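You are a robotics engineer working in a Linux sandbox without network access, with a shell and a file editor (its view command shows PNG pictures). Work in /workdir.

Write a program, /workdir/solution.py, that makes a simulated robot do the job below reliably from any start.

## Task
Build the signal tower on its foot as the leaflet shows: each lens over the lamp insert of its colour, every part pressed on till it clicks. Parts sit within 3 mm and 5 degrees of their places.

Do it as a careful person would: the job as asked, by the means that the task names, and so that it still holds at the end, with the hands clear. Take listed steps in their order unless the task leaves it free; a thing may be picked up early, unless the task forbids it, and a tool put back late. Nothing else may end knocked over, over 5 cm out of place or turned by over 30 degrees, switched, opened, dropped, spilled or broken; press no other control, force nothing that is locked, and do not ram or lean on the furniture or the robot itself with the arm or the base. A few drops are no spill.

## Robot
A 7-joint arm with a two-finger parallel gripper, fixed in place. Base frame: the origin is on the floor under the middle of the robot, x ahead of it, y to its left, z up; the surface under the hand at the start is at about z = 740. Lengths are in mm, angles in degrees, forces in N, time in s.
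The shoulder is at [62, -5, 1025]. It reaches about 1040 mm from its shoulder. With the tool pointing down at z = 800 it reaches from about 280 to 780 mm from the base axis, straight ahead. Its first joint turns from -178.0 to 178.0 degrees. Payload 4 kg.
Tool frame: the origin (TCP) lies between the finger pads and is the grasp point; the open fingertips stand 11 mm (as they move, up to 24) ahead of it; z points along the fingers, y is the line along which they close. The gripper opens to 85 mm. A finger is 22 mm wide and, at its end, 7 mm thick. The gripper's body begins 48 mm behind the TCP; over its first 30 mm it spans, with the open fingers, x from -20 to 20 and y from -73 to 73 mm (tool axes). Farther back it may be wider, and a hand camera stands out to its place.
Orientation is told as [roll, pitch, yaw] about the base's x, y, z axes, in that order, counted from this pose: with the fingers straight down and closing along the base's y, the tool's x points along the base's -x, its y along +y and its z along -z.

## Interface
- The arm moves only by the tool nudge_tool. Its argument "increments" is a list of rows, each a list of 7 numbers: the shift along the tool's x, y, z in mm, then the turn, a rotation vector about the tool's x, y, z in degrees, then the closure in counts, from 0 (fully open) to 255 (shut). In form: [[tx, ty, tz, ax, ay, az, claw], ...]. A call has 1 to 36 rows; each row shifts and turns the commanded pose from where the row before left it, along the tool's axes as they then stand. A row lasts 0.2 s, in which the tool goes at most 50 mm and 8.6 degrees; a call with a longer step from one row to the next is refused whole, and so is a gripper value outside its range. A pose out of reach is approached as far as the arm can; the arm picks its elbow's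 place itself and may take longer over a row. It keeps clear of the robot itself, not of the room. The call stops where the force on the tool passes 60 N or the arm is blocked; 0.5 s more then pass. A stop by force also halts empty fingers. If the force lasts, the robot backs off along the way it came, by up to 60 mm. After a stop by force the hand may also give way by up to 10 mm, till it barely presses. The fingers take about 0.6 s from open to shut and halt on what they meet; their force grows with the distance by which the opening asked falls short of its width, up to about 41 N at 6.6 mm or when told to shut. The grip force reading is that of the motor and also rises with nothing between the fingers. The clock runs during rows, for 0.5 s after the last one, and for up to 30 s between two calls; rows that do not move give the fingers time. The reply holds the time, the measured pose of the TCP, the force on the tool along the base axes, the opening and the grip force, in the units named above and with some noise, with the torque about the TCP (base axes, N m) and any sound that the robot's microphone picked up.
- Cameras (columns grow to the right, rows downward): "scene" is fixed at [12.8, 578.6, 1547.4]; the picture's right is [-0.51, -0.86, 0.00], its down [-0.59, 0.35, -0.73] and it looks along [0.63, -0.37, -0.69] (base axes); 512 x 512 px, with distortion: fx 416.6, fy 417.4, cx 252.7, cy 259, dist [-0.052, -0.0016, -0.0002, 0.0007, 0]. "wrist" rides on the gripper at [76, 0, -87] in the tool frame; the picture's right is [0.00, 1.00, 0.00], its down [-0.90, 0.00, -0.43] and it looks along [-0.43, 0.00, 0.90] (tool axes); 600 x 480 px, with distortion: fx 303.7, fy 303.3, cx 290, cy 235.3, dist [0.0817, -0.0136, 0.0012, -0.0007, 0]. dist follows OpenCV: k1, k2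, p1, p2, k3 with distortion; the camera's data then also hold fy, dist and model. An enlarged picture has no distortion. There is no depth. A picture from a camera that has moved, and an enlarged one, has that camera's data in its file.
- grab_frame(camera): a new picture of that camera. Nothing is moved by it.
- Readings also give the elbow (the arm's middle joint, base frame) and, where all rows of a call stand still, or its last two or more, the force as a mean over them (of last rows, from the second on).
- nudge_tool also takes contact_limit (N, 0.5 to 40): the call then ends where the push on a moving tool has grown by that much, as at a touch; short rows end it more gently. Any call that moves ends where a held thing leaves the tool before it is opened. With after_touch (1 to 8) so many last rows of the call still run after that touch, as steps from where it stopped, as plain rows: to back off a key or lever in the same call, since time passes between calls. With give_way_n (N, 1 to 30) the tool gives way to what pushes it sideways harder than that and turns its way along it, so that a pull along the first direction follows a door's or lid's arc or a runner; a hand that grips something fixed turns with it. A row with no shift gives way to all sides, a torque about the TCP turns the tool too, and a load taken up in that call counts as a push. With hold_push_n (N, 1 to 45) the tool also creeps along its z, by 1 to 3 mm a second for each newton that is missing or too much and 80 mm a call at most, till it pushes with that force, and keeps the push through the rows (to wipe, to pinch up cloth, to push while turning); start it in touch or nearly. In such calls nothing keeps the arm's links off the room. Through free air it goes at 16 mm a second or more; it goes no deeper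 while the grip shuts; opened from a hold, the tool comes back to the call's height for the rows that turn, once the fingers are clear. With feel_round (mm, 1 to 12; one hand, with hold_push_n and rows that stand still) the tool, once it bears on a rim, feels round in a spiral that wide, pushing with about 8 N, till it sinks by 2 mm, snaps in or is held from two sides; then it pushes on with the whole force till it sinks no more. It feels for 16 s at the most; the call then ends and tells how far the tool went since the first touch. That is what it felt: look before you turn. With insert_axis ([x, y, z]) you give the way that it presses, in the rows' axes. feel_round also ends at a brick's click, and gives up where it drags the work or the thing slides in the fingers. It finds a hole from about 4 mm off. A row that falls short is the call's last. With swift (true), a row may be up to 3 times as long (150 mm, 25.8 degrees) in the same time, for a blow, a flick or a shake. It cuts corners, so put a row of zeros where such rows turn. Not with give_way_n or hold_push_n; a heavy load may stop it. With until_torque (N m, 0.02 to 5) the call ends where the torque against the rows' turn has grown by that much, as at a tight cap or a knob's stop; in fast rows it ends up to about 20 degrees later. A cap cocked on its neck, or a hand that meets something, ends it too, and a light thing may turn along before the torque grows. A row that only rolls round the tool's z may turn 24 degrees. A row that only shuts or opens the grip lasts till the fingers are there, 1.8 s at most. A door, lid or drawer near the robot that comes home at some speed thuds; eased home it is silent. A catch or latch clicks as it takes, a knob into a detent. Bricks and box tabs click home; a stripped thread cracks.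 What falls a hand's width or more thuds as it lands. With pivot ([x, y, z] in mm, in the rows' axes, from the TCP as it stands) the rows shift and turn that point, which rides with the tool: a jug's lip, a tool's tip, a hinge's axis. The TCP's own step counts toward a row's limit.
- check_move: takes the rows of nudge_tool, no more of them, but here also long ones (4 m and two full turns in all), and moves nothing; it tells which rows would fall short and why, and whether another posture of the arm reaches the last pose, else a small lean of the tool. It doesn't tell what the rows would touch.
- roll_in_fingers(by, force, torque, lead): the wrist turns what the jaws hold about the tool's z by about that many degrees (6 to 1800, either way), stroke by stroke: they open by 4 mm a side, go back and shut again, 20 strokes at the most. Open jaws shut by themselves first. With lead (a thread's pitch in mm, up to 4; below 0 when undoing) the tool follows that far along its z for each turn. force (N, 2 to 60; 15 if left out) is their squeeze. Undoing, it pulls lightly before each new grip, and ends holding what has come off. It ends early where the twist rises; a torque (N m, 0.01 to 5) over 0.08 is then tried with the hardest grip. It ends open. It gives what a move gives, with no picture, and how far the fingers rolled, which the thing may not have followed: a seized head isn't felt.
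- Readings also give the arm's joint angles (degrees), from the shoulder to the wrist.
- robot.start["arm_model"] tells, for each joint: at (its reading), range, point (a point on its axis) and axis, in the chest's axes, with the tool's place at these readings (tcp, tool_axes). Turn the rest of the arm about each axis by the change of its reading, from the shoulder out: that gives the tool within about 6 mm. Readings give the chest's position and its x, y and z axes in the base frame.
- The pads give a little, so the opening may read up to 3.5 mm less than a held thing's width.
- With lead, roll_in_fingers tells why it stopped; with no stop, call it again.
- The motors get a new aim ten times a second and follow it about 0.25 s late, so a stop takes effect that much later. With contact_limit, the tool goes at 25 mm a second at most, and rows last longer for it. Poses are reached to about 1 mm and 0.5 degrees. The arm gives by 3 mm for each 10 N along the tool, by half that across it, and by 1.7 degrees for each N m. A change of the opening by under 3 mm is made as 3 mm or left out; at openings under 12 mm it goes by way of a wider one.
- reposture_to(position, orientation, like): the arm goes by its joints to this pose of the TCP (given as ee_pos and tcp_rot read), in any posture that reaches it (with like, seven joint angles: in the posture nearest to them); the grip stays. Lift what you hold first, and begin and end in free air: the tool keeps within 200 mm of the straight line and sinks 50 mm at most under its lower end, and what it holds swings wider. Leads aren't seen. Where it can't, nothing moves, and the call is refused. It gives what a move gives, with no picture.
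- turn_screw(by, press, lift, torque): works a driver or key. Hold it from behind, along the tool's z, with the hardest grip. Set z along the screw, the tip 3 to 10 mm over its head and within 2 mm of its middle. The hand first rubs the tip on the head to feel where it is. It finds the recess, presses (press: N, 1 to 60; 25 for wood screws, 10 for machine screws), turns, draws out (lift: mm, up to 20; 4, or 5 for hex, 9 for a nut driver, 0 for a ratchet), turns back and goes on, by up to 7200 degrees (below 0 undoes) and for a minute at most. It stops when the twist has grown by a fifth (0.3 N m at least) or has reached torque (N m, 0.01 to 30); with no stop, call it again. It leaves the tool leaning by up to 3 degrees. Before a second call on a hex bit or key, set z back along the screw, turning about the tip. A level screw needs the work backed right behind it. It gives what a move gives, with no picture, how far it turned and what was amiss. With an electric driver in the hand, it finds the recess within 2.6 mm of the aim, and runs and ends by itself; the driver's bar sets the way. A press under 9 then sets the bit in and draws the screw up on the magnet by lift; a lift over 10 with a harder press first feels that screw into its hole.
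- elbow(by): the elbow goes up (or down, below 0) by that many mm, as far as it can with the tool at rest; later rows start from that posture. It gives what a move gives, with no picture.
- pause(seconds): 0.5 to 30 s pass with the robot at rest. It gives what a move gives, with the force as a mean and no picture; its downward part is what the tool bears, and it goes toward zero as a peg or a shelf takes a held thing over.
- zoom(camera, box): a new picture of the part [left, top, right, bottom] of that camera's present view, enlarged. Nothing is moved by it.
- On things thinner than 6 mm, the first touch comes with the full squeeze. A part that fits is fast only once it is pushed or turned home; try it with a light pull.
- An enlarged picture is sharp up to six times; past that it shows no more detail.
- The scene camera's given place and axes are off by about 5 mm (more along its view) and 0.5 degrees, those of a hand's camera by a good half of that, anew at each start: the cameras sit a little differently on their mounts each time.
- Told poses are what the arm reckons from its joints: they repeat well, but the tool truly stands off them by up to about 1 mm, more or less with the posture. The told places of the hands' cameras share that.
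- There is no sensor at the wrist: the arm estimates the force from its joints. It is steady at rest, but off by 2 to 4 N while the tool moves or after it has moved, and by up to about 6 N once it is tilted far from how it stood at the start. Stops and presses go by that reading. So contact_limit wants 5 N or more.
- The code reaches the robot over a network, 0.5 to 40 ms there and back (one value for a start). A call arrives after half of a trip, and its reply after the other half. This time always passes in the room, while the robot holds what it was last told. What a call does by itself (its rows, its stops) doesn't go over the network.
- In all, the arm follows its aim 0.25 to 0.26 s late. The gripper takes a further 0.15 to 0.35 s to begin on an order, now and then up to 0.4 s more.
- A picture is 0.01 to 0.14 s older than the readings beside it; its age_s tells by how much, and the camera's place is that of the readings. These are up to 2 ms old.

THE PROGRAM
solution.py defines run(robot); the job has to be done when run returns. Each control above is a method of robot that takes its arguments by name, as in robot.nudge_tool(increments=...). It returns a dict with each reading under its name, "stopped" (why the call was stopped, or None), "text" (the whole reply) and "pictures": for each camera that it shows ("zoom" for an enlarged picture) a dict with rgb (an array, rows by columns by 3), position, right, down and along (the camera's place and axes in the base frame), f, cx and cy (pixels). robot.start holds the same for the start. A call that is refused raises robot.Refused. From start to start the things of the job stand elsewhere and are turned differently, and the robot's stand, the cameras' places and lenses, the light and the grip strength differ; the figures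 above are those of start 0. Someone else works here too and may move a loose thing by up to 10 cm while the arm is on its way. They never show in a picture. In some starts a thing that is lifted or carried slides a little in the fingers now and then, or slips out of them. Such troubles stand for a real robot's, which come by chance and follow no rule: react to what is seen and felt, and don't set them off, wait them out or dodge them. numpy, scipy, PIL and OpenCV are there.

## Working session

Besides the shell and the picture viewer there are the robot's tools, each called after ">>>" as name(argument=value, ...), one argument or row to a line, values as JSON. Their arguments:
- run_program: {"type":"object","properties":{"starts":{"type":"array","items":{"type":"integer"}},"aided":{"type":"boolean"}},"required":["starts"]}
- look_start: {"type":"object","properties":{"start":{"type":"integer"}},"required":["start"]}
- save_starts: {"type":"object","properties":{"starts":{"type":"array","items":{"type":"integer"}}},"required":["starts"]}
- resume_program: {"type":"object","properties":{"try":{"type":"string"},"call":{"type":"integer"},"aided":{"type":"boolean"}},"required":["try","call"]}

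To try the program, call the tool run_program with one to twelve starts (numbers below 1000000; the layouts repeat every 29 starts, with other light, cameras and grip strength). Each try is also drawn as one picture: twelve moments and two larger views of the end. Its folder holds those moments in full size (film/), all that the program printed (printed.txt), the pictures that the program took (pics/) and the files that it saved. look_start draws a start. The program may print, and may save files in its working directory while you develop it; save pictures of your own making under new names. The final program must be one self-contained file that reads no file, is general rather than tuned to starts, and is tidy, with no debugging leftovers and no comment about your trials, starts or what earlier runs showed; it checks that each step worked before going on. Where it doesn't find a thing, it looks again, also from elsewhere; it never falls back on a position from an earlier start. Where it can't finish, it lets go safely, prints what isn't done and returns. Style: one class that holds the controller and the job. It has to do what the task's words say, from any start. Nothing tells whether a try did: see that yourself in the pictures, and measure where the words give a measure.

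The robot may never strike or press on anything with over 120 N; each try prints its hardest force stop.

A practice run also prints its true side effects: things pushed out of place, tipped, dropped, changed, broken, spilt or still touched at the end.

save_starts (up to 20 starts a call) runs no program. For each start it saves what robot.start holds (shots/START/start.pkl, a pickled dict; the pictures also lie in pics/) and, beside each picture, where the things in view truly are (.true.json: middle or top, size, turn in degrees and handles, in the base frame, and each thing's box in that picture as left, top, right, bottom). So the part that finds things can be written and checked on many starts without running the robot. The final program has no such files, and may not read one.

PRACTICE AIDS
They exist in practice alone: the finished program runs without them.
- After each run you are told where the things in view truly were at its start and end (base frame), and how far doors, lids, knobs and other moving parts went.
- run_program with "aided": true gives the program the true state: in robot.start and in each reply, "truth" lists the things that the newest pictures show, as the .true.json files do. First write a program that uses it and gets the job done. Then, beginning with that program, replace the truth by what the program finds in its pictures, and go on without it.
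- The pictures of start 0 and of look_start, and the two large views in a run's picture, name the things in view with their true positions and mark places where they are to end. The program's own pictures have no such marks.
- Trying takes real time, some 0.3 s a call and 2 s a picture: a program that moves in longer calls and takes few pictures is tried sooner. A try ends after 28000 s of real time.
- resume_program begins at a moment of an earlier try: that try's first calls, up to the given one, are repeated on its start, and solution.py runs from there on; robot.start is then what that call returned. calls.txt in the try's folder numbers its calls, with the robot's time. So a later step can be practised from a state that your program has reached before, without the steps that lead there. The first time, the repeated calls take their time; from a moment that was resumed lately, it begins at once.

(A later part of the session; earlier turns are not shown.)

```bash
cd /workdir && sed -n 420,857p main.py
```

```text
    def hop(self, position, rotation, joints):
        """One move by the joints. A move that is refused is halved, and at last made in rows."""
        angles = Rotation.from_matrix(rotation @ TOOL_DOWN).as_euler("xyz", degrees=True)
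        if np.abs(joints - self.joints).max() < 12:
            return self.move(position, rotation)
        try:
            reply = self.robot.reposture_to(position=position.tolist(), orientation=angles.tolist(),
                                            like=joints.tolist())
        except self.robot.Refused:
            halfway = (self.joints + joints) / 2
            chain = self.chain(halfway)
            if not self.hop(chain.tcp[0], chain.tool[0], halfway):
                return False
            if np.abs(joints - self.joints).max() > 1.5 * np.abs(joints - halfway).max():
                return self.move(position, rotation)
            return self.hop(position, rotation, joints)
        self.aim = (position, rotation)
        return self.read(reply)

    def visit(self, position, rotation):
        """Travels to a pose in free air, in the best posture."""
        joints, _ = self.posture(position, rotation, self.joints)
        points = position + hand_points(self.opening) @ rotation.T
        return (joints is not None and self.clearance(points, self.obstacles()) > 5
                and self.travel(position, rotation, joints))

    # ------------------------------------------------------------ pictures
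    @staticmethod
    def camera_of(picture):
        return Record(eye=np.array(picture["position"], float),
                      axes=np.column_stack([picture["right"], picture["down"], picture["along"]]),
                      focal=np.array([picture["f"], picture.get("fy", picture["f"])]),
                      centre=np.array([picture["cx"], picture["cy"]]),
                      dist=np.array(picture.get("dist", np.zeros(5)), float),
                      size=np.array(picture["rgb"].shape[1::-1]))

    @staticmethod
    def project(camera, points):
        local = (points - camera.eye) @ camera.axes
        xy = local[..., :2] / np.maximum(local[..., 2:], 1)
        if camera.dist.any():
            k1, k2, p1, p2, _ = camera.dist
            r2 = np.minimum((xy ** 2).sum(-1, keepdims=True), 3)
            xy = xy * (1 + k1 * r2 + k2 * r2 ** 2 + 2 * (xy @ [p2, p1])[..., None]) + r2 * [p2, p1]
        return xy * camera.focal + camera.centre

    @staticmethod
    def rays(camera, pixels):
        xy = cv2.undistortPoints(((pixels - camera.centre) / camera.focal).reshape(-1, 1, 2),
                                 np.eye(3), camera.dist)[:, 0]
        return unit(np.c_[xy, np.ones(len(xy))]) @ camera.axes.T

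    def on_level(self, camera, pixels, height):
        """Where the rays through some pixels meet a level plane."""
        rays = self.rays(camera, pixels)
        return camera.eye + rays * ((height - camera.eye[2]) / np.minimum(rays[:, 2], -.05))[:, None]

    def look(self, at=None, radius=0):
        """A view of the wrist camera: the whole picture, or the ball round a place enlarged."""
        if at is None:
            return self.view_of(self.robot.grab_frame(camera="wrist")["pictures"]["wrist"])
        local = self.rotation.T @ (at - self.position)
        pixels = self.project(self.mount, local + radius * np.vstack([np.eye(3), -np.eye(3)]))
        half = max(np.ptp(pixels, axis=0).max() / 2, 40) * np.array([1.25, 1])
        half = half * min(1, (self.mount.size / 2 / half).min())
        middle = np.clip(pixels.mean(0), half, self.mount.size - half)
        box = np.r_[middle - half, middle + half].tolist()
        return self.view_of(self.robot.zoom(camera="wrist", box=box)["pictures"]["zoom"])

    def view_of(self, picture):
        """A picture's corrected camera, with a channel for each colour and one for brightness."""
        view = self.camera_of(picture)
        view.eye = view.eye + self.rotation @ self.mount_shift
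        view.axes = Rotation.from_rotvec(self.rotation @ self.mount_turn).as_matrix() @ view.axes
        view.position, view.rotation, view.boxes = self.position, self.rotation, hand_boxes(self.opening)
        rgb = cv2.GaussianBlur(picture["rgb"].astype(np.float32), (0, 0), .7)
        if self.white is None:
            self.white = np.median(rgb[rgb.shape[0] // 4:rgb.shape[0] // 2].reshape(-1, 3), axis=0)
        red, green, blue = (rgb / self.white).transpose(2, 0, 1)
        view.value = np.maximum(np.maximum(red, green), blue)
        view.chroma = (red - (green + blue) / 2 + .866j * (green - blue)) / (view.value + .1)
        hue = np.angle(view.chroma, deg=True)
        view.channels = np.stack([np.abs(view.chroma) * np.maximum(1 - ((hue - middle) / width) ** 4, 0)
                                  for middle, width in HUES] + [np.log(view.value + .1)])
        return view

    @staticmethod
    def hand_depth(view, rays):
        return cast_boxes(view.rotation.T @ (view.eye - view.position), rays @ view.rotation, view.boxes)

    # ------------------------------------------------------------ fitting outlines
    def edges(self, view, segments, base, axis, others):
        """The edges that a solid shows in a view, and the contrast to expect across each."""
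        u, v = square_to(axis)
        offset = view.eye - base
        angles = np.linspace(0, 2 * np.pi, 48, endpoint=False)[:, None]
        points, tangents = [], []
        for s, r in np.unique(np.vstack([segments[:, :2], segments[:, 2:4]]).round(1), axis=0):
            if r > 0:
                points.append(base + s * axis + r * (np.cos(angles) * u + np.sin(angles) * v))
                tangents.append(np.cos(angles) * v - np.sin(angles) * u)
        for s1, r1, s2, r2, _ in segments[segments[:, 2] - segments[:, 0] > 3]:
            cosine = (r1 + (r2 - r1) / (s2 - s1) * (offset @ axis - s1)) / np.hypot(offset @ u, offset @ v)
            count = int((s2 - s1) / r1 * 8) + 1
            share = (np.arange(count)[:, None] + .5) / count
            for sign in (-1, 1) if abs(cosine) < 1 else ():
                angle = np.arctan2(offset @ v, offset @ u) + sign * np.arccos(cosine)
                out = np.cos(angle) * u + np.sin(angle) * v
                line = (s2 - s1) * axis + (r2 - r1) * out
                points.append(base + s1 * axis + r1 * out + share * line)
                tangents.append(np.tile(unit(line), (count, 1)))
        points = np.vstack(points)
        distance = np.linalg.norm(points - view.eye, axis=1)
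        normals = unit(np.cross(points - view.eye, np.vstack(tangents)))
        rays = unit(np.vstack([points - .12 * normals, points + .12 * normals]) - view.eye)
        depth, material = (x.reshape(2, -1) for x in cast_solid(view.eye, rays, segments, base, axis))
        real = (depth.max(0) > distance - 1.5) & (material[0] != material[1])
        points, normals, distance, depth, material = (points[real], normals[real], distance[real],
                                                      depth[:, real], material[:, real])
        rays = rays[np.tile(real, 2)]
        pixels = self.project(view, points)
        seen = ((pixels > 3) & (pixels < view.size - 4)).all(1)
        hits = [cast_solid(view.eye, rays, *other) for other in others]
        for other_depth, other_material in hits + [(self.hand_depth(view, rays), np.full(len(rays), BLACK))]:
            other_depth, other_material = other_depth.reshape(2, -1), other_material.reshape(2, -1)
            seen &= other_depth.min(0) > distance - 1.5
            material = np.where(other_depth < depth, other_material, material)
            depth = np.minimum(depth, other_depth)
        keep = seen & (material[0] != material[1])
        first, side = material.min(0)[keep], np.where(material[0] < material[1], 1, -1)[keep]
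        step = (self.project(view, points + normals) - pixels)[keep]
        return Record(points=points[keep], normals=normals[keep], pixels=pixels[keep], step=step,
                      scale=np.linalg.norm(step, axis=1), channel=np.minimum(first, BLACK), faint=first == GREY,
                      gain=side / np.select([first < BLACK, first == BLACK], [.22, -.3], .1),
                      seen=seen.mean() if len(seen) else 0)

    @staticmethod
    def contrast(view, edges, pixels, gap):
        """The contrast across edges at pixels (edge, trial, 2), as a share of the expected one."""
        half = (edges.step * np.maximum(gap, 1.3 / edges.scale)[:, None])[:, None]
        channel = np.broadcast_to(edges.channel[:, None], pixels.shape[:2])
        a, b = (map_coordinates(view.channels, [channel, p[..., 1], p[..., 0]], order=1, mode="nearest")
                for p in (pixels - half, pixels + half))
        contrast = (a - b) * edges.gain[:, None]
        return np.where(edges.faint[:, None], np.abs(contrast), contrast)

    def vote(self, view, segments, base, axis, shifts, others):
        """The best place for a solid on a grid of two deviations along the first two shifts."""
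        edges = self.edges(view, segments, base, axis, others)
        if len(edges.points) < 12:
            return 0, base
        grid = np.array(list(product(np.linspace(-2, 2, 13), repeat=2)))
        motion = np.stack([self.project(view, edges.points + shift) - edges.pixels for shift in shifts[:2]], 1)
        contrast = self.contrast(view, edges, edges.pixels[:, None] + grid @ motion, np.linalg.norm(shifts[0]) / 3)
        score = np.clip(contrast, -.5, 1).mean(0) - .004 * (grid ** 2).sum(1)
        return score.max(), base + grid[score.argmax()] @ shifts[:2]

    def refine(self, view, segments, guess, base, axis, shifts, turns, others):
        """Moves a solid onto the edges nearby, held back by how far it may be from a guess."""
        count, total = len(shifts), len(shifts) + len(turns)
        state = np.r_[np.linalg.lstsq(shifts.T, base - guess, rcond=None)[0], np.zeros(len(turns))]
        wide, trials = max(np.linalg.norm(shifts[0]) / 2, 2), np.linspace(-1, 1, 17)
        information = np.eye(total)
        for window in (wide, wide / 1.5, wide / 2.5, .8, .5, .4):
            edges = self.edges(view, segments, base, axis, others)
            if len(edges.points) < 12:
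                return Record(base=base, axis=axis, score=0, seen=0)
            reach = np.maximum(window, 2.2 / edges.scale)
            offsets = reach[:, None] * trials
            contrast = self.contrast(view, edges, edges.pixels[:, None] + offsets[..., None] * edges.step[:, None],
                                     window / 5)
            strength = contrast.max(1)
            peak = np.maximum(contrast - strength[:, None] / 2, 0) * (1.2 - trials ** 2)
            miss = (peak * offsets).sum(1) / (peak.sum(1) + 1e-9)
            pivot = edges.points.mean(0)
            jacobian = np.c_[edges.normals @ shifts.T, np.cross(edges.points - pivot, edges.normals) @ turns.T]
            trust = (np.clip(strength, 0, 1) ** 2 * np.where(edges.faint, .3, 1)
                     / np.maximum(.5, 1.5 / edges.scale) ** 2)
            change = np.zeros(total)
            for _ in range(3):
                weight = trust / (1 + ((miss - jacobian @ change) * 3 / reach) ** 2)
                information = jacobian.T @ (weight[:, None] * jacobian) + np.eye(total)
                change = np.linalg.solve(information, jacobian.T @ (weight * miss) - state)
            state = state + change
            rotation = Rotation.from_rotvec(change[count:] @ turns).as_matrix()
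            base, axis = pivot + rotation @ (base - pivot) + change[:count] @ shifts, rotation @ axis
        edges = self.edges(view, segments, base, axis, others)
        support = np.clip(self.contrast(view, edges, edges.pixels[:, None], .5), 0, 1)
        return Record(base=base, axis=axis, score=support.sum() / max(len(support), 25), seen=edges.seen,
                      covariance=shifts.T @ np.linalg.inv(information)[:count, :count] @ shifts)

    def fit(self, view, segments, guesses, shifts, turns=lambda axis: [], others=()):
        """The pose that suits a view best.

        guesses are (base, axis) pairs; shifts, and turns(axis) in degrees, are
        the ways in which the truth may differ from them, one deviation long.
        """
        shifts = np.array(shifts, float)
        votes = sorted(((*self.vote(view, segments, base, axis, shifts, others), base, axis)
                        for base, axis in guesses), key=lambda vote: -vote[0])
        fits = [self.refine(view, segments, guess, base, axis, shifts,
                            np.radians(turns(axis)).reshape(-1, 3), others)
                for score, base, guess, axis in votes[:4] if score >= votes[0][0] - .2]
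        return max(fits, key=lambda fit: fit.score)

    # ------------------------------------------------------------ finding things
    def tower(self):
        """The foot with what is built on it, as one solid."""
        segments, level = [self.foot.segments], self.foot.height
        for part in self.built:
            segments.append(part.segments + (level - part.sink) * np.array([1, 0, 1, 0, 0]))
            level += 0 if part.kind == "insert" else part.height - part.sink
        return np.vstack(segments), self.foot.base, UP

    def solids_near(self, place, without=None):
        """The solids that may hide what is at a place."""
        solids = [(p.segments, p.base, p.axis) for p in self.loose() if p.base is not None and p is not without
                  and np.linalg.norm(p.base - place) < 130]
        if self.foot.base is not None and without is not self.foot and np.linalg.norm(self.foot.base - place) < 300:
            solids.append(self.tower())
        return solids

    def floor_at(self, place):
        """The height of what a part would lie on at a place."""
        if self.plate_yaw is not None and block(self.foot.base, self.plate_yaw, *PLATE[:2], np.inf)(place) < 2:
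            return self.table + PLATE[2]
        if self.holder and block(*self.holder, np.inf)(place) < -3:
            return self.table + HOLDER_HEIGHT
        return self.table

    def fit_resting(self, view, part, guesses, spread, height=0):
        """Fits a part that stands or lies, from guesses that are good to a spread in mm."""
        def turns(axis):
            return [] if abs(axis[2]) > .9 else [UP * 8, square_to(axis)[0] * 2 * height]
        return self.fit(view, part.segments, guesses, [[spread, 0, 0], [0, spread, 0], [0, 0, height + 1e-3]],
                        turns, self.solids_near(guesses[0][0], part))

    def rests(self, view, part, pixel, axes):
        """Poses with the given axes in which a part would rest with its middle at a pixel."""
        poses = []
        for axis in axes:
            above = (part.radius if abs(axis[2]) < .9 else part.middle if axis[2] > 0
                     else part.height - part.middle)
            floor = self.table
            if part is not self.foot:
                floor = self.floor_at(self.on_level(view, pixel[None], self.table + PLATE[2] + above)[0])
            poses.append((self.on_level(view, pixel[None], floor + above)[0] - axis * part.middle, axis))
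        return poses

    def seeds(self, view, mask, smallest, largest):
        """The middles of those blobs on the table whose half width lies in a range of mm."""
        depth = cv2.GaussianBlur(cv2.distanceTransform(mask.astype(np.uint8), cv2.DIST_L2, 5), (0, 0), 1)
        rows, columns = np.nonzero((depth == maximum_filter(depth, 7)) & (depth > 1.2))
        found = []
        for i in np.argsort(-depth[rows, columns])[:60]:
            pixel, radius = np.array([columns[i], rows[i]], float), depth[rows[i], columns[i]]
            place = self.on_level(view, pixel[None], self.table + 15)[0]
            width = radius * ((place - view.eye) @ view.axes[:, 2]) / view.focal[0]
            if (smallest < width < largest and np.linalg.norm(place[:2]) < 1050
                    and all(np.linalg.norm(pixel - other) > 1.5 * size for other, size in found)):
                found.append((pixel, radius))
        return [pixel for pixel, _ in found[:4]]

    def unexplained(self, view):
        """The pixels that show neither the hand, the leaflet nor a thing that is already placed."""
        mask = view.beyond_hand.copy()
        outlines = [view.paper] if view.paper is not None else []
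        for part in self.loose():
            if part.base is not None:
                outlines.append(self.project(view, self.hull_points(part, part.base, part.axis)))
        if self.foot.base is not None:
            shaft = Record(radius=27, height=self.rim()[2] - self.table)
            outlines += [self.project(view, self.hull_points(*solid, self.foot.base, UP))
                         for solid in ([shaft], [Record(radius=38, height=12)],
                                       [Record(radius=10, height=self.summit()[2] - self.table)])]
        for outline in outlines:
            cv2.fillConvexPoly(mask, cv2.convexHull(np.clip(outline, -2000, 2000).round().astype(np.int32)), 0)
        return mask > 0

    def detect(self, view, part):
        """Looks for a part anywhere in a whole picture and notes its pose."""
        def closed(mask, size=5):
            return cv2.morphologyEx(mask.astype(np.uint8), cv2.MORPH_CLOSE, np.ones((size, size))) > 0

        brightness = view.value / view.level
        if part.kind == "cap":
            around = cv2.medianBlur(np.clip(brightness * 128, 0, 255).astype(np.uint8), 121) / 128
            mask, widths = (brightness > 1.06 * around) & (np.abs(view.chroma) < .06), (5, 34)
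        elif part.colour == BLACK:
            mask = (brightness < .6) & (np.abs(view.chroma) < .15)
            if part is self.foot:
                mask |= (view.channels[BRASS] > .2) & (brightness < 1.3)
            mask, widths = closed(mask, 3), (17, 50)
        else:
            mask, widths = closed(view.channels[part.colour] > .2), (4, 16 if part.kind == "insert" else 36)
        lying = [heading(a) for a in range(0, 360, 15)]
        families = [lying, [UP, -UP]] if part.kind == "insert" else [[UP]] if part is self.foot else [[UP], [-UP] + lying]
        seeds = self.seeds(view, mask & self.unexplained(view), *widths)
        for axes in families:
            fits = [self.fit_resting(view, part, self.rests(view, part, pixel, axes), part.radius / 2.2)
                    for pixel in seeds]
            fits = [fit for fit in fits if fit.score > .6 and fit.seen > .7]
            if fits:
                best = max(fits, key=lambda fit: fit.score)
                part.base, part.axis = best.base, best.axis
                if part.kind == "insert" or best.axis[2] < .9:
                    self.inspect(part, lying + [UP, -UP])
                return

    def inspect(self, part, axes=None, spread=2.5):
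        """Measures a resting part in an enlarged picture; one that isn't there becomes unknown."""
        middle = part.base + part.axis * part.middle
        view = self.look(middle, np.hypot(part.radius, part.height / 2) + 4 * spread)
        if axes:
            guesses = self.rests(view, part, self.project(view, middle), axes)
        else:
            both_ways = part.kind == "insert" and abs(part.axis[2]) < .9
            guesses = [(middle - axis * part.middle, axis) for axis in (part.axis, -part.axis)[:1 + both_ways]]
        fit = self.fit_resting(view, part, guesses, spread, height=.7)
        part.base, part.axis = (fit.base, fit.axis) if fit.score > .55 and fit.seen > .45 else (None, None)
        return part.base is not None

    def scan(self):
        """Takes a whole picture and brings all that it shows up to date."""
        view = self.look()
        pixels = np.mgrid[2:view.size[1]:4, 2:view.size[0]:4][::-1].reshape(2, -1).T
        free = ~np.isfinite(self.hand_depth(view, self.rays(view, pixels))).reshape(view.size[::-1] // 4)
        view.beyond_hand = cv2.resize(cv2.erode(free.astype(np.uint8), np.ones((3, 3))), tuple(view.size))
        view.level = np.median(view.value[(view.beyond_hand > 0) & (np.abs(view.chroma) < .03) & (view.value > .6)])
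        self.find_paper(view)
        self.find_holder(view)
        for part in self.loose():
            if part.base is not None:
                fit = self.fit_resting(view, part, [(part.base, part.axis)], 3)
                if fit.seen > .75 and fit.score < .5:
                    part.base = None
                elif fit.seen > .75 and fit.score > .7 and abs(part.axis[2]) > .9:
                    part.base = fit.base
        rank = ["lens", "foot", "insert", "buzzer", "cap"]
        for part in sorted(self.loose() + [self.foot], key=lambda p: rank.index(p.kind)):
            if part.base is None:
                self.detect(view, part)

    def find_paper(self, view):
        """Notes the outline of the leaflet, which is brighter and warmer than the table."""
        warmth = cv2.GaussianBlur((view.chroma * np.exp(-.7j)).real, (0, 0), 2)
        mask = (view.value > 1.13 * view.level) & (warmth > .028) & (warmth < .15) & (view.beyond_hand > 0)
        mask = cv2.morphologyEx(mask.astype(np.uint8), cv2.MORPH_OPEN, np.ones((5, 5)))
        count, labels, stats, _ = cv2.connectedComponentsWithStats(cv2.dilate(mask, np.ones((9, 9))))
        view.paper = None
        if count > 1 and stats[1:, 4].max() > 1500:
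            view.paper = np.argwhere((labels == stats[1:, 4].argmax() + 1) & (mask > 0))[::3, ::-1].astype(float)
            self.paper.append(self.on_level(view, view.paper, self.table))

    def place_leaflet(self):
        """Takes the longest straight side of the paper that faces the robot as its ground edge."""
        points = np.vstack(self.paper or [np.zeros((0, 3))])
        points = points[np.linalg.norm(points - self.middle, axis=1) < 750]
        if len(points) < 100:
            return
        sides = []
        for yaw in azimuth(points.mean(0)) + np.arange(-50, 50.5, 1):
            behind = points @ heading(yaw)
            front = np.percentile(behind, .2)
            edge = points[behind < front + 12] @ heading(yaw + 90)
            sides.append((len(np.unique(edge // 15)), -np.ptp(behind), yaw, front, *np.percentile(edge, [1, 99])))
        _, _, yaw, front, low, high = max(sides)
        middle = heading(yaw) * front + heading(yaw + 90) * (low + high) / 2 + UP * self.table
        self.leaflet = (middle, yaw, max(LEAFLET.width - (high - low) / 2, LEAFLET.width / 2) + 10)

    def find_holder(self, view):
        """Notes the wooden insert holder, where it is seen whole."""
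        mask = (view.channels[BRASS] > .22) & (view.value > .95 * view.level)
        mask = cv2.morphologyEx(mask.astype(np.uint8), cv2.MORPH_OPEN, np.ones((3, 3)))
        for contour in cv2.findContours(mask, cv2.RETR_EXTERNAL, cv2.CHAIN_APPROX_NONE)[0]:
            points = self.on_level(view, contour[:, 0].astype(float), self.table + HOLDER_HEIGHT)
            (x, y), (length, width), yaw = cv2.minAreaRect(points[:, :2].astype(np.float32))
            if width > length:
                length, width, yaw = width, length, yaw + 90
            if 188 < length < 220 and 36 < width < 60:
                self.holder = (np.array([x, y, self.table]), yaw, length / 2 + 1, width / 2 + 1)

    def find_plate(self, views):
        """Finds how the foot's plate is turned, from the contrast along its sides."""
        share = np.linspace(-.95, .95, 40)[:, None]
        scores = {}
        for yaw, view in product(range(180), views):
            for long, wide, side in ((0, 1, 0), (1, 0, 90), (0, 1, 180), (1, 0, 270)):
                out = heading(yaw + side)
                line = self.foot.base + UP * PLATE[2] + out * PLATE[long] + share * heading(yaw + side + 90) * PLATE[wide]
                across = self.project(view, line[:, None] + np.linspace(-2, 2, 5)[:, None] * out)
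                profile = map_coordinates(view.channels[BLACK], [across[..., 1], across[..., 0]], order=1, mode="nearest")
                scores[yaw] = scores.get(yaw, 0) + np.abs(np.median(np.diff(profile), axis=0)).sum()
        self.plate_yaw = max(scores, key=scores.get)

    def survey(self, wanted):
        """Looks over the table from above, from ever more places, till the wanted things are found."""
        self.grip(OPEN)
        places = [(0, 470, 42), (-28, 470, 42), (28, 470, 42), (-14, 450, 24), (14, 450, 24), (-42, 470, 30),
                  (42, 470, 30), (-14, 640, 42), (14, 640, 42), (-62, 470, 36), (62, 470, 36)]
        for count, (side, radius, tilt) in enumerate(places, 1):
            towards = azimuth(self.middle) + side
            if self.visit(heading(towards) * radius + UP * (self.table + 340), tool_frame(tilt, towards)):
                self.scan()
            if all(part.base is not None for part in wanted) and (count >= 3 or self.plate_yaw is not None):
                return True
        return False

    def calibrate(self):
        """Measures the foot from several sides, which also tells how the camera sits on its mount."""
        rows, values, views = [], [], []
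        outwards = azimuth(self.foot.base)
        for side, tilt, distance in ((-90, 0, 65), (-90, 30, 110), (0, 0, 55), (0, 35, 70), (90, 30, 110), (90, 0, 65)):
            rotation = tool_frame(tilt, outwards + side)
            if not self.visit(self.rim() - rotation[:, 2] * distance, rotation):
                continue
            view = self.look(self.foot.base + UP * 20, 75)
            fit = self.fit(view, self.foot.segments, [(self.foot.base, UP)], np.diag([5, 5, 5]),
                           others=self.solids_near(self.foot.base, self.foot))
            if fit.score < .55:
                continue
            lever = np.cross(np.eye(3), self.rotation.T @ (fit.base - view.eye)).T
            root = np.linalg.cholesky(np.linalg.inv(fit.covariance + .4 ** 2 * np.eye(3))).T
            rows.append(root @ np.c_[np.eye(3), -self.rotation, -self.rotation @ lever])
            values.append(root @ (fit.base - self.foot.base))
            views.append(view)
        if len(views) < 3:
            raise RuntimeError("the foot could not be measured")
        prior = np.diag(1 / np.array([50, 50, 2, 3, 3, 3, .006, .006, .006]))
        solution = np.linalg.lstsq(np.vstack(rows + [prior]), np.concatenate(values + [np.zeros(9)]), rcond=None)[0]
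        self.foot.base = self.foot.base + solution[:3]
        self.mount_shift, self.mount_turn = solution[3:6], solution[6:]
        self.table = self.foot.base[2]
        for view in views:
            view.eye = view.eye + view.rotation @ self.mount_shift
            view.axes = Rotation.from_rotvec(view.rotation @ self.mount_turn).as_matrix() @ view.axes
        self.find_plate(views)
```

```bash
cd /workdir && cat dev.py off1.py && cat tmp/lay.py && head -c 2500 tmp/layouts.txt; ls runs; cat mont.py
```

```text
# development helpers (not part of the final program)
import json, glob, time, pickle
def dload(f):
    p=json.load(open(f.replace('.png','.json')))
    for k in ['position','right','down','along','dist']:
        if k in p: p[k]=np.array(p[k])
    p['rgb']=cv2.imread(f)[...,::-1].copy(); return p
def overlay(b,view,solids,k=1,gamma=.7):
    im=cv2.resize((255*(view.rgb/255.)**gamma).astype(np.uint8)[...,::-1],None,fx=k,fy=k,interpolation=cv2.INTER_CUBIC).copy()
    for seg,base,axis in solids:
        e=b.edges(view,seg,base,axis,())
        for (u,v),f in zip((e.pixels+.5)*k-.5,e.faint): cv2.circle(im,(int(round(u*16)),int(round(v*16))),16,(255,0,255) if f else (255,255,0),-1,cv2.LINE_AA,4)
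    return im
def outline_of(b,view,im,fn,k=1,z=None):
    px=np.mgrid[0:view.size[1]:2,0:view.size[0]:2][::-1].reshape(2,-1).T.astype(float)
    d=fn(b.on_level(view,px,z)).reshape(-1,(view.size[0]+1)//2)
    for c in cv2.findContours((d<.01).astype(np.uint8),cv2.RETR_LIST,cv2.CHAIN_APPROX_NONE)[0]: cv2.polylines(im,[c*2*k],True,(0,0,255),1)
_vo=TowerBuilder.view_of
def _view_of(self,picture):
    v=_vo(self,picture); v.rgb=picture['rgb']; self.last_view=v; return v
TowerBuilder.view_of=_view_of
exec(open('main.py').read());exec(open('dev.py').read());exec(open('tmp/lay.py').read())
np.set_printoptions(precision=1,suppress=True,linewidth=200)
import sys
class Fake:
    def __init__(s,n): s.start=pickle.load(open(f'shots/{n}/start.pkl','rb'))
    def grab_frame(s,camera): return {'pictures':{'wrist':s.pic}}
    def zoom(s,camera,box): return {'pictures':{'zoom':s.pic}}
def setpose(b,pic):
    c=b.camera_of(pic);b.rotation=c.axes@b.mount.axes.T;b.position=c.eye-b.rotation@b.mount.eye
if __name__=='__main__':
  ims=[]
  for n in map(int,sys.argv[1:]):
    r=Fake(n);b=TowerBuilder(r);fs=sorted(glob.glob(f'runs/016_start{n}/pics/*wrist.png'))[-3:]
    t=time.time();vs=[]
    for f in (fs[1],fs[0],fs[2]):
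        r.pic=dload(f);setpose(b,r.pic);b.scan();vs.append(b.last_view)
    b.place_leaflet()
    s=f'{n} t={time.time()-t:.1f} foot {b.foot.base} holder {b.holder is not None} leaflet {b.leaflet}\n  '
    for p in b.parts:
        T=[v for k,v in LAY[n].items() if k.split()[0]==p.name.split()[0] and k.split()[-1]==p.kind][0]
        s+=f'{p.name[0]}{p.kind[0]} '+('MISSING ' if p.base is None else f'{p.base+p.axis*p.height/2-T[:3]} '+(f'{(azimuth(p.axis)-T[3]+45)%90-45:.0f}° ' if p.kind=='insert' else ''))
    print(s)
    im=overlay(b,vs[0],[(p.segments,p.base,p.axis) for p in b.parts+[b.foot] if p.base is not None])
    if b.leaflet: outline_of(b,vs[0],im,b.leaflet_distance,z=740)
    if b.holder: outline_of(b,vs[0],im,block(*b.holder,760),z=756)
    im[cv2.morphologyEx(vs[0].beyond_hand if hasattr(vs[0],'beyond_hand') else np.ones(im.shape[:2],np.uint8),cv2.MORPH_GRADIENT,np.ones((2,2)))>0]=(0,255,0)
    ims.append(im)
  while len(ims)%3: ims.append(ims[0]*0)
  cv2.imwrite('tmp/m1.png',np.vstack([np.hstack(ims[i:i+3]) for i in range(0,len(ims),3)]))
import re,numpy as np,json,glob
LAY={}
t=open('/workdir/tmp/layouts.txt').read().split('--- ')[1:]
for b in t:
    h,l=b.strip().split('\n');n=int(h.split()[0]);d={}
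    for m in re.finditer(r'([a-z ]+) \[(-?\d+), (-?\d+), (-?\d+)\] y(-?\d+)',l): d[m[1].strip()]=np.array([float(m[i]) for i in (2,3,4,5)])
    LAY[n]=d
--- 0 [519.1, -79.3, 1002.9] [0.0, 0.0, 0.0] [  12.8  578.6 1547.4] [-0.1, 0.1, 1025.0]
black buzzer [699, 171, 758] y99 t0; blue insert [573, 230, 750] y-118 t90; blue lens [495, 408, 765] y66 t0; green insert [730, -92, 750] y-19 t90; green lens [506, 239, 765] y-67 t0; grey cap [792, 59, 749] y-37 t0; insert holder [610, 60, 748] y-90 t0; orange insert [686, 261, 758] y-108 t90; orange lens [679, 625, 765] y-111 t0; red insert [517, 89, 750] y118 t90; red lens [652, 510, 765] y-79 t0
--- 1 [328.1, 322.1, 1030.6] [0.0, 0.0, 0.0] [ -78.1  940.9 1506. ] [0.1, -0.0, 1024.9]
black buzzer [465, 319, 758] y-54 t0; blue insert [524, -90, 750] y53 t90; blue lens [643, 525, 765] y77 t0; green insert [743, 91, 750] y-23 t90; green lens [416, 427, 765] y153 t0; grey cap [750, 185, 749] y67 t0; insert holder [560, 110, 748] y-90 t0; orange insert [443, 209, 750] y-8 t90; orange lens [652, 658, 765] y34 t0; red insert [726, -40, 750] y-108 t90; red lens [437, 532, 765] y-152 t0
--- 2 [333.4, -262.8, 1093.6] [0.0, 0.0, 0.0] [ 463.2 -741.4 1509.9] [-0.0, -0.1, 1024.8]
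black buzzer [428, -290, 758] y-100 t0; blue insert [518, -123, 750] y-31 t90; blue lens [585, 275, 765] y-80 t0; green insert [561, 178, 750] y45 t90; green lens [726, -47, 765] y-137 t0; grey cap [484, -54, 749] y74 t0; insert holder [560, -290, 748] y-90 t0; orange insert [638, -358, 750] y-107 t90; orange lens [488, 50, 765] y87 t0; red insert [504, -367, 750] y-63 t90; red lens [605, 104, 765] y88 t0
--- 3 [432.5, 271.4, 1076.3] [0.0, 0.0, 0.0] [ 383.  -595.3 1601.4] [-0.1, 0.2, 1024.9]
black buzzer [606, 180, 758] y-6 t0; blue insert [678, 95, 750] y-84 t90; blue lens [763, 102, 765] y-87 t0; green insert [568, -48, 750] y78 t90; green lens [691, -96, 765] y-51 t0; grey cap [795, -124, 749] y-168 t0; orange insert [644, -389, 750] y-104 t90; orange lens [465, 291, 765] y136 t0; red insert [663, -196, 750] y35 t90; red lens [440, 132, 765] y31 t0
--- 4 [454.2, 107.1, 1098.0] [0.1, 0.0, -0.1] [  41.   667.5 1984.9] [-0.0, -0.0, 1024.6]
black buzzer [636, 233, 758] y74 t0; blue insert [532, -222, 750] y162 t90; blue lens [751, 349, 765] y80 t0; green insert [688, 117, 750] y161 t90; green lens [530, 337, 765] y-129 t0; grey cap [363, -1, 749] y-92 t0; insert holder [560, -90, 748] y-90 t0; orange insert [689, -119, 750] y142 t90; orange lens [612, 504, 765] y10 t0; red insert [748, 77, 750] y82 t90; red lens [637, 370, 765] y-157 t0
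--- 5 [484.8, -12.6, 1034.2] [0.0, -0.1, 0.0] [ 940.4  510.7 1479.6] [003_start0
004_start0
005_start2
006_start2
007_start2
008_start2
009_start2
010_start2
011_start2
012_start2
013_start2
014_start2
015_start0
016_start0
016_start13
016_start14
016_start17
016_start18
016_start20
016_start22
016_start23
016_start27
016_start5
016_start6
016_start9
017_start0
017_start6
import sys,glob
from PIL import Image, ImageDraw
def mont(fs,out,cols=3,w=512,h=None):
    ims=[Image.open(f).convert('RGB') for f in fs]
    h=h or w
    rows=(len(ims)+cols-1)//cols
    im=Image.new('RGB',(cols*w,rows*h))
    for i,(f,x) in enumerate(zip(fs,ims)):
        x.thumbnail((w,h)); ImageDraw.Draw(x).text((3,3),f.split('/')[-1],fill=(255,255,0)); im.paste(x,((i%cols)*w,(i//cols)*h))
    im.save(out)
if __name__=='__main__':
    mont(sys.argv[4:],sys.argv[1],int(sys.argv[2]),int(sys.argv[3]))
```

View /workdir/start0/pics/000_scene.png

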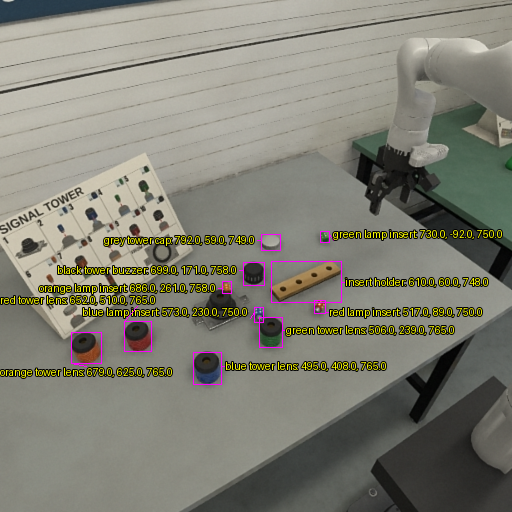

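View /workdir/tmp/m1.png

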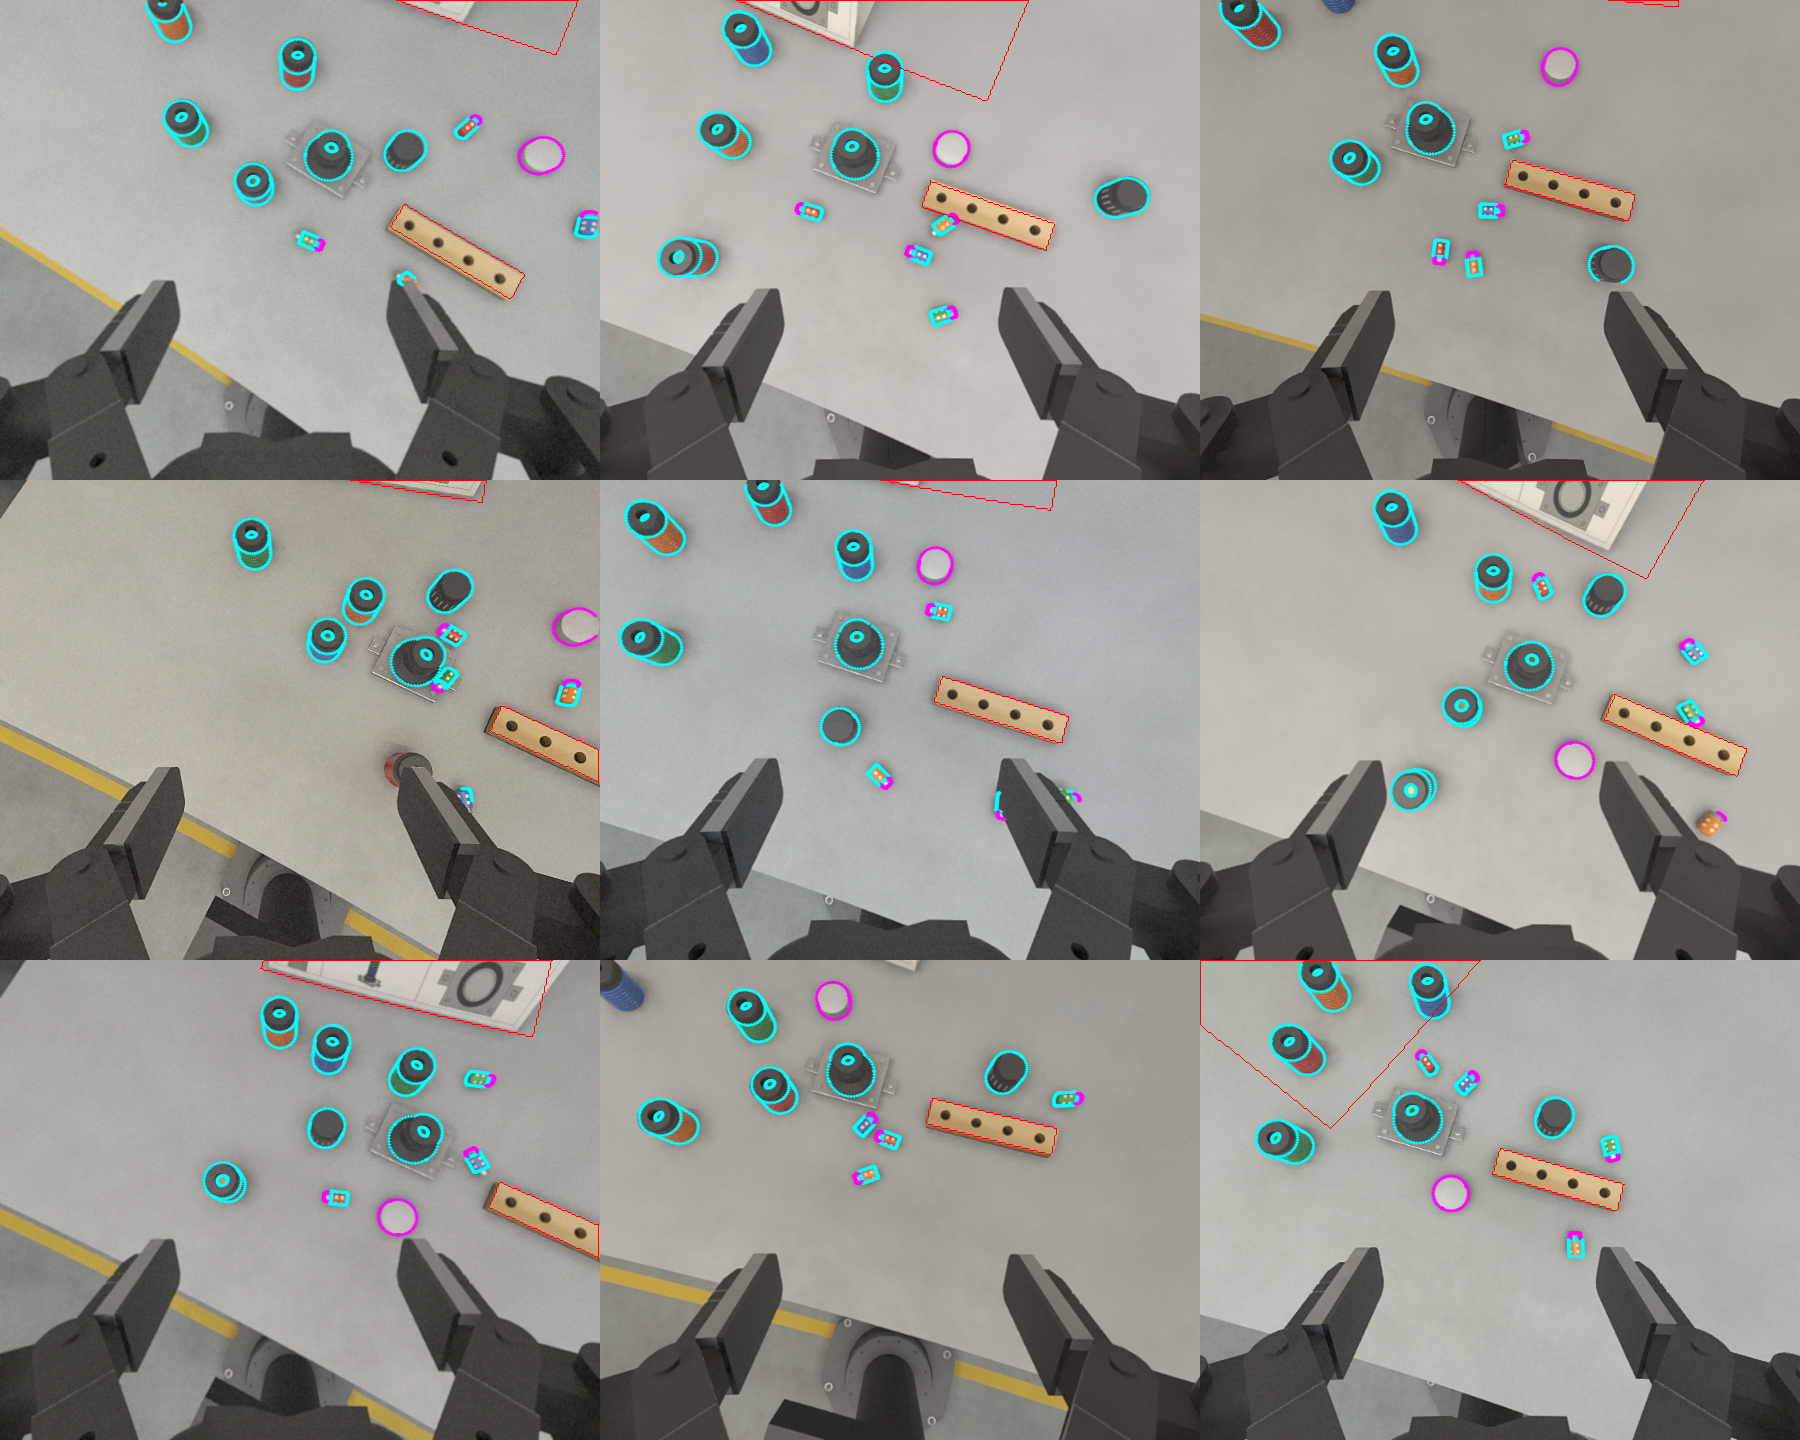

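```bash
cd /workdir && cat base.py; cat t1.py | head -60; ls runs/017_start0 runs/017_start0/pics | head -40
```

```text
import numpy as np, cv2, time
from scipy.spatial.transform import Rotation as Rot
R0=np.diag([-1.,1,-1])
def unit(v):
    v=np.asarray(v,float); return v/np.linalg.norm(v)
def rot(axis,deg): return Rot.from_rotvec(unit(axis)*np.radians(deg)).as_matrix()
def project(p,X):
    d=np.asarray(X,float)-p['position']
    x=d@p['right']/(d@p['along']); y=d@p['down']/(d@p['along'])
    if 'dist' in p:
        k1,k2,p1,p2,k3=p['dist']; r2=x*x+y*y; k=1+k1*r2+k2*r2*r2
        x,y=x*k+2*p1*x*y+p2*(r2+2*x*x), y*k+p1*(r2+2*y*y)+2*p2*x*y
    return np.stack([p['f']*x+p['cx'],p.get('fy',p['f'])*y+p['cy']],-1)
class B:
    def __init__(s,robot):
        s.r=robot; s.claw=0; s.note(robot.start if 'ee_pos' in robot.start else robot.pause(seconds=.5)); s.cam=dict(robot.grab_frame(camera='scene')['pictures']); s.cp,s.cR=s.p,s.R
    def note(s,r):
        s.last=r
        if 'ee_pos' in r:
            s.p=np.array(r['ee_pos'],float); s.R=Rot.from_euler('xyz',r['tcp_rot'],degrees=True).as_matrix()@R0
        return r
    def rows(s,p,R,step=40,astep=7,n=None):
        rv=Rot.from_matrix(s.cR.T@R).as_rotvec()
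        n=n or int(max(1,np.ceil(np.linalg.norm(p-s.cp)/step),np.ceil(np.degrees(np.linalg.norm(rv))/astep)))
        out=[];Rk=s.cR
        for k in range(n):
            out.append([*(Rk.T@(p-s.cp)/n),*np.degrees(rv/n),s.claw]); Rk=Rk@Rot.from_rotvec(rv/n).as_matrix()
        return [[float(x) for x in r] for r in out]
    def go(s,p,R=None,step=40,astep=7,still=0,**kw):
        p=np.array(p,float); R=s.cR if R is None else R
        rows=s.rows(p,R,step,astep)+[[0,0,0,0,0,0,s.claw]]*still
        for i in range(0,len(rows),36):
            r=s.note(s.r.nudge_tool(increments=rows[i:i+36],**kw))
        s.cp,s.cR=(s.p,s.R) if r['stopped'] else (p,R)
        print('go',np.round(p,1),'err',np.round(s.p-p,1),np.round(np.degrees(Rot.from_matrix(R.T@s.R).as_rotvec()),2),'F',r['force'],'w',r['grip_width'],r.get('heard',''),r['stopped'],r['time_s'])
        return r
    def grip(s,c):
        s.claw=c; r=s.note(s.r.nudge_tool(increments=[[0,0,0,0,0,0,c]]))
        print('grip',c,r['grip_width'],r['grasp_force'],r['time_s']); return r
    def zoom_at(s,cam,X,half):
        if cam=='wrist':
            p=s.r.grab_frame(camera='wrist')['pictures']['wrist']
        else: p=s.cam['scene']
        u,v=project(p,X); h=half*p['f']/((np.array(X)-p['position'])@p['along'])
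        H,W=p['rgb'].shape[:2]
        return s.r.zoom(camera=cam,box=[float(max(0,u-h)),float(max(0,v-h)),float(min(W,u+h)),float(min(H,v+h))])['pictures']['zoom']
Z=np.array([0,0,1.])
def tr(b,p,R,q,tag):
    t=time.time()
    try:
        r=b.note(b.r.reposture_to(position=[float(x) for x in p],orientation=rpy(R),like=[float(x) for x in q]))
        print(tag,'ok',np.round(q),np.round(np.array(r['joint angles'])-q,1),r['time_s'],round(time.time()-t,1));return True
    except b.r.Refused as e:
        print(tag,'refused',np.round(q),e,round(time.time()-t,1));return False
def run(robot):
    b=B(robot)
    s=robot.start['pictures']['scene']; d=np.array(s['along']); a=np.array(s['position'])+d*(740-s['position'][2])/d[2]
    A=np.arctan2(a[1],a[0])
    az=A+np.radians(-30); u=np.array([np.cos(az),np.sin(az),0])
    R=frame(u*np.sin(np.radians(33))-Z*np.cos(np.radians(33)),Z); p=u*450+Z*1110
    q=bestik(p,R);q0=np.array(robot.start['joint angles'])
    for k in range(2):
        if tr(b,p,R,q,'direct'): return
    for t in (.25,.5,.75,1):
        qq=q0+t*(q-q0); tr(b,*fk(qq),qq,f't{t}')
    tr(b,*fk(q0),q0,'back')
    for dq in ([0,0,0,0,0,0,10],[10,0,0,0,0,0,0],[0,10,0,0,0,0,0],[0,20,0,-20,0,0,0]):
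        qq=q+dq
        if tr(b,*fk(qq),qq,f'var{dq}'): tr(b,*fk(q0),q0,'back')
runs/017_start0:
calls.txt
film
film.png
pics
printed.txt
solution.py

runs/017_start0/pics:
000_scene.json
000_scene.png
000_wrist.json
000_wrist.png
001_scene.json
001_scene.png
```

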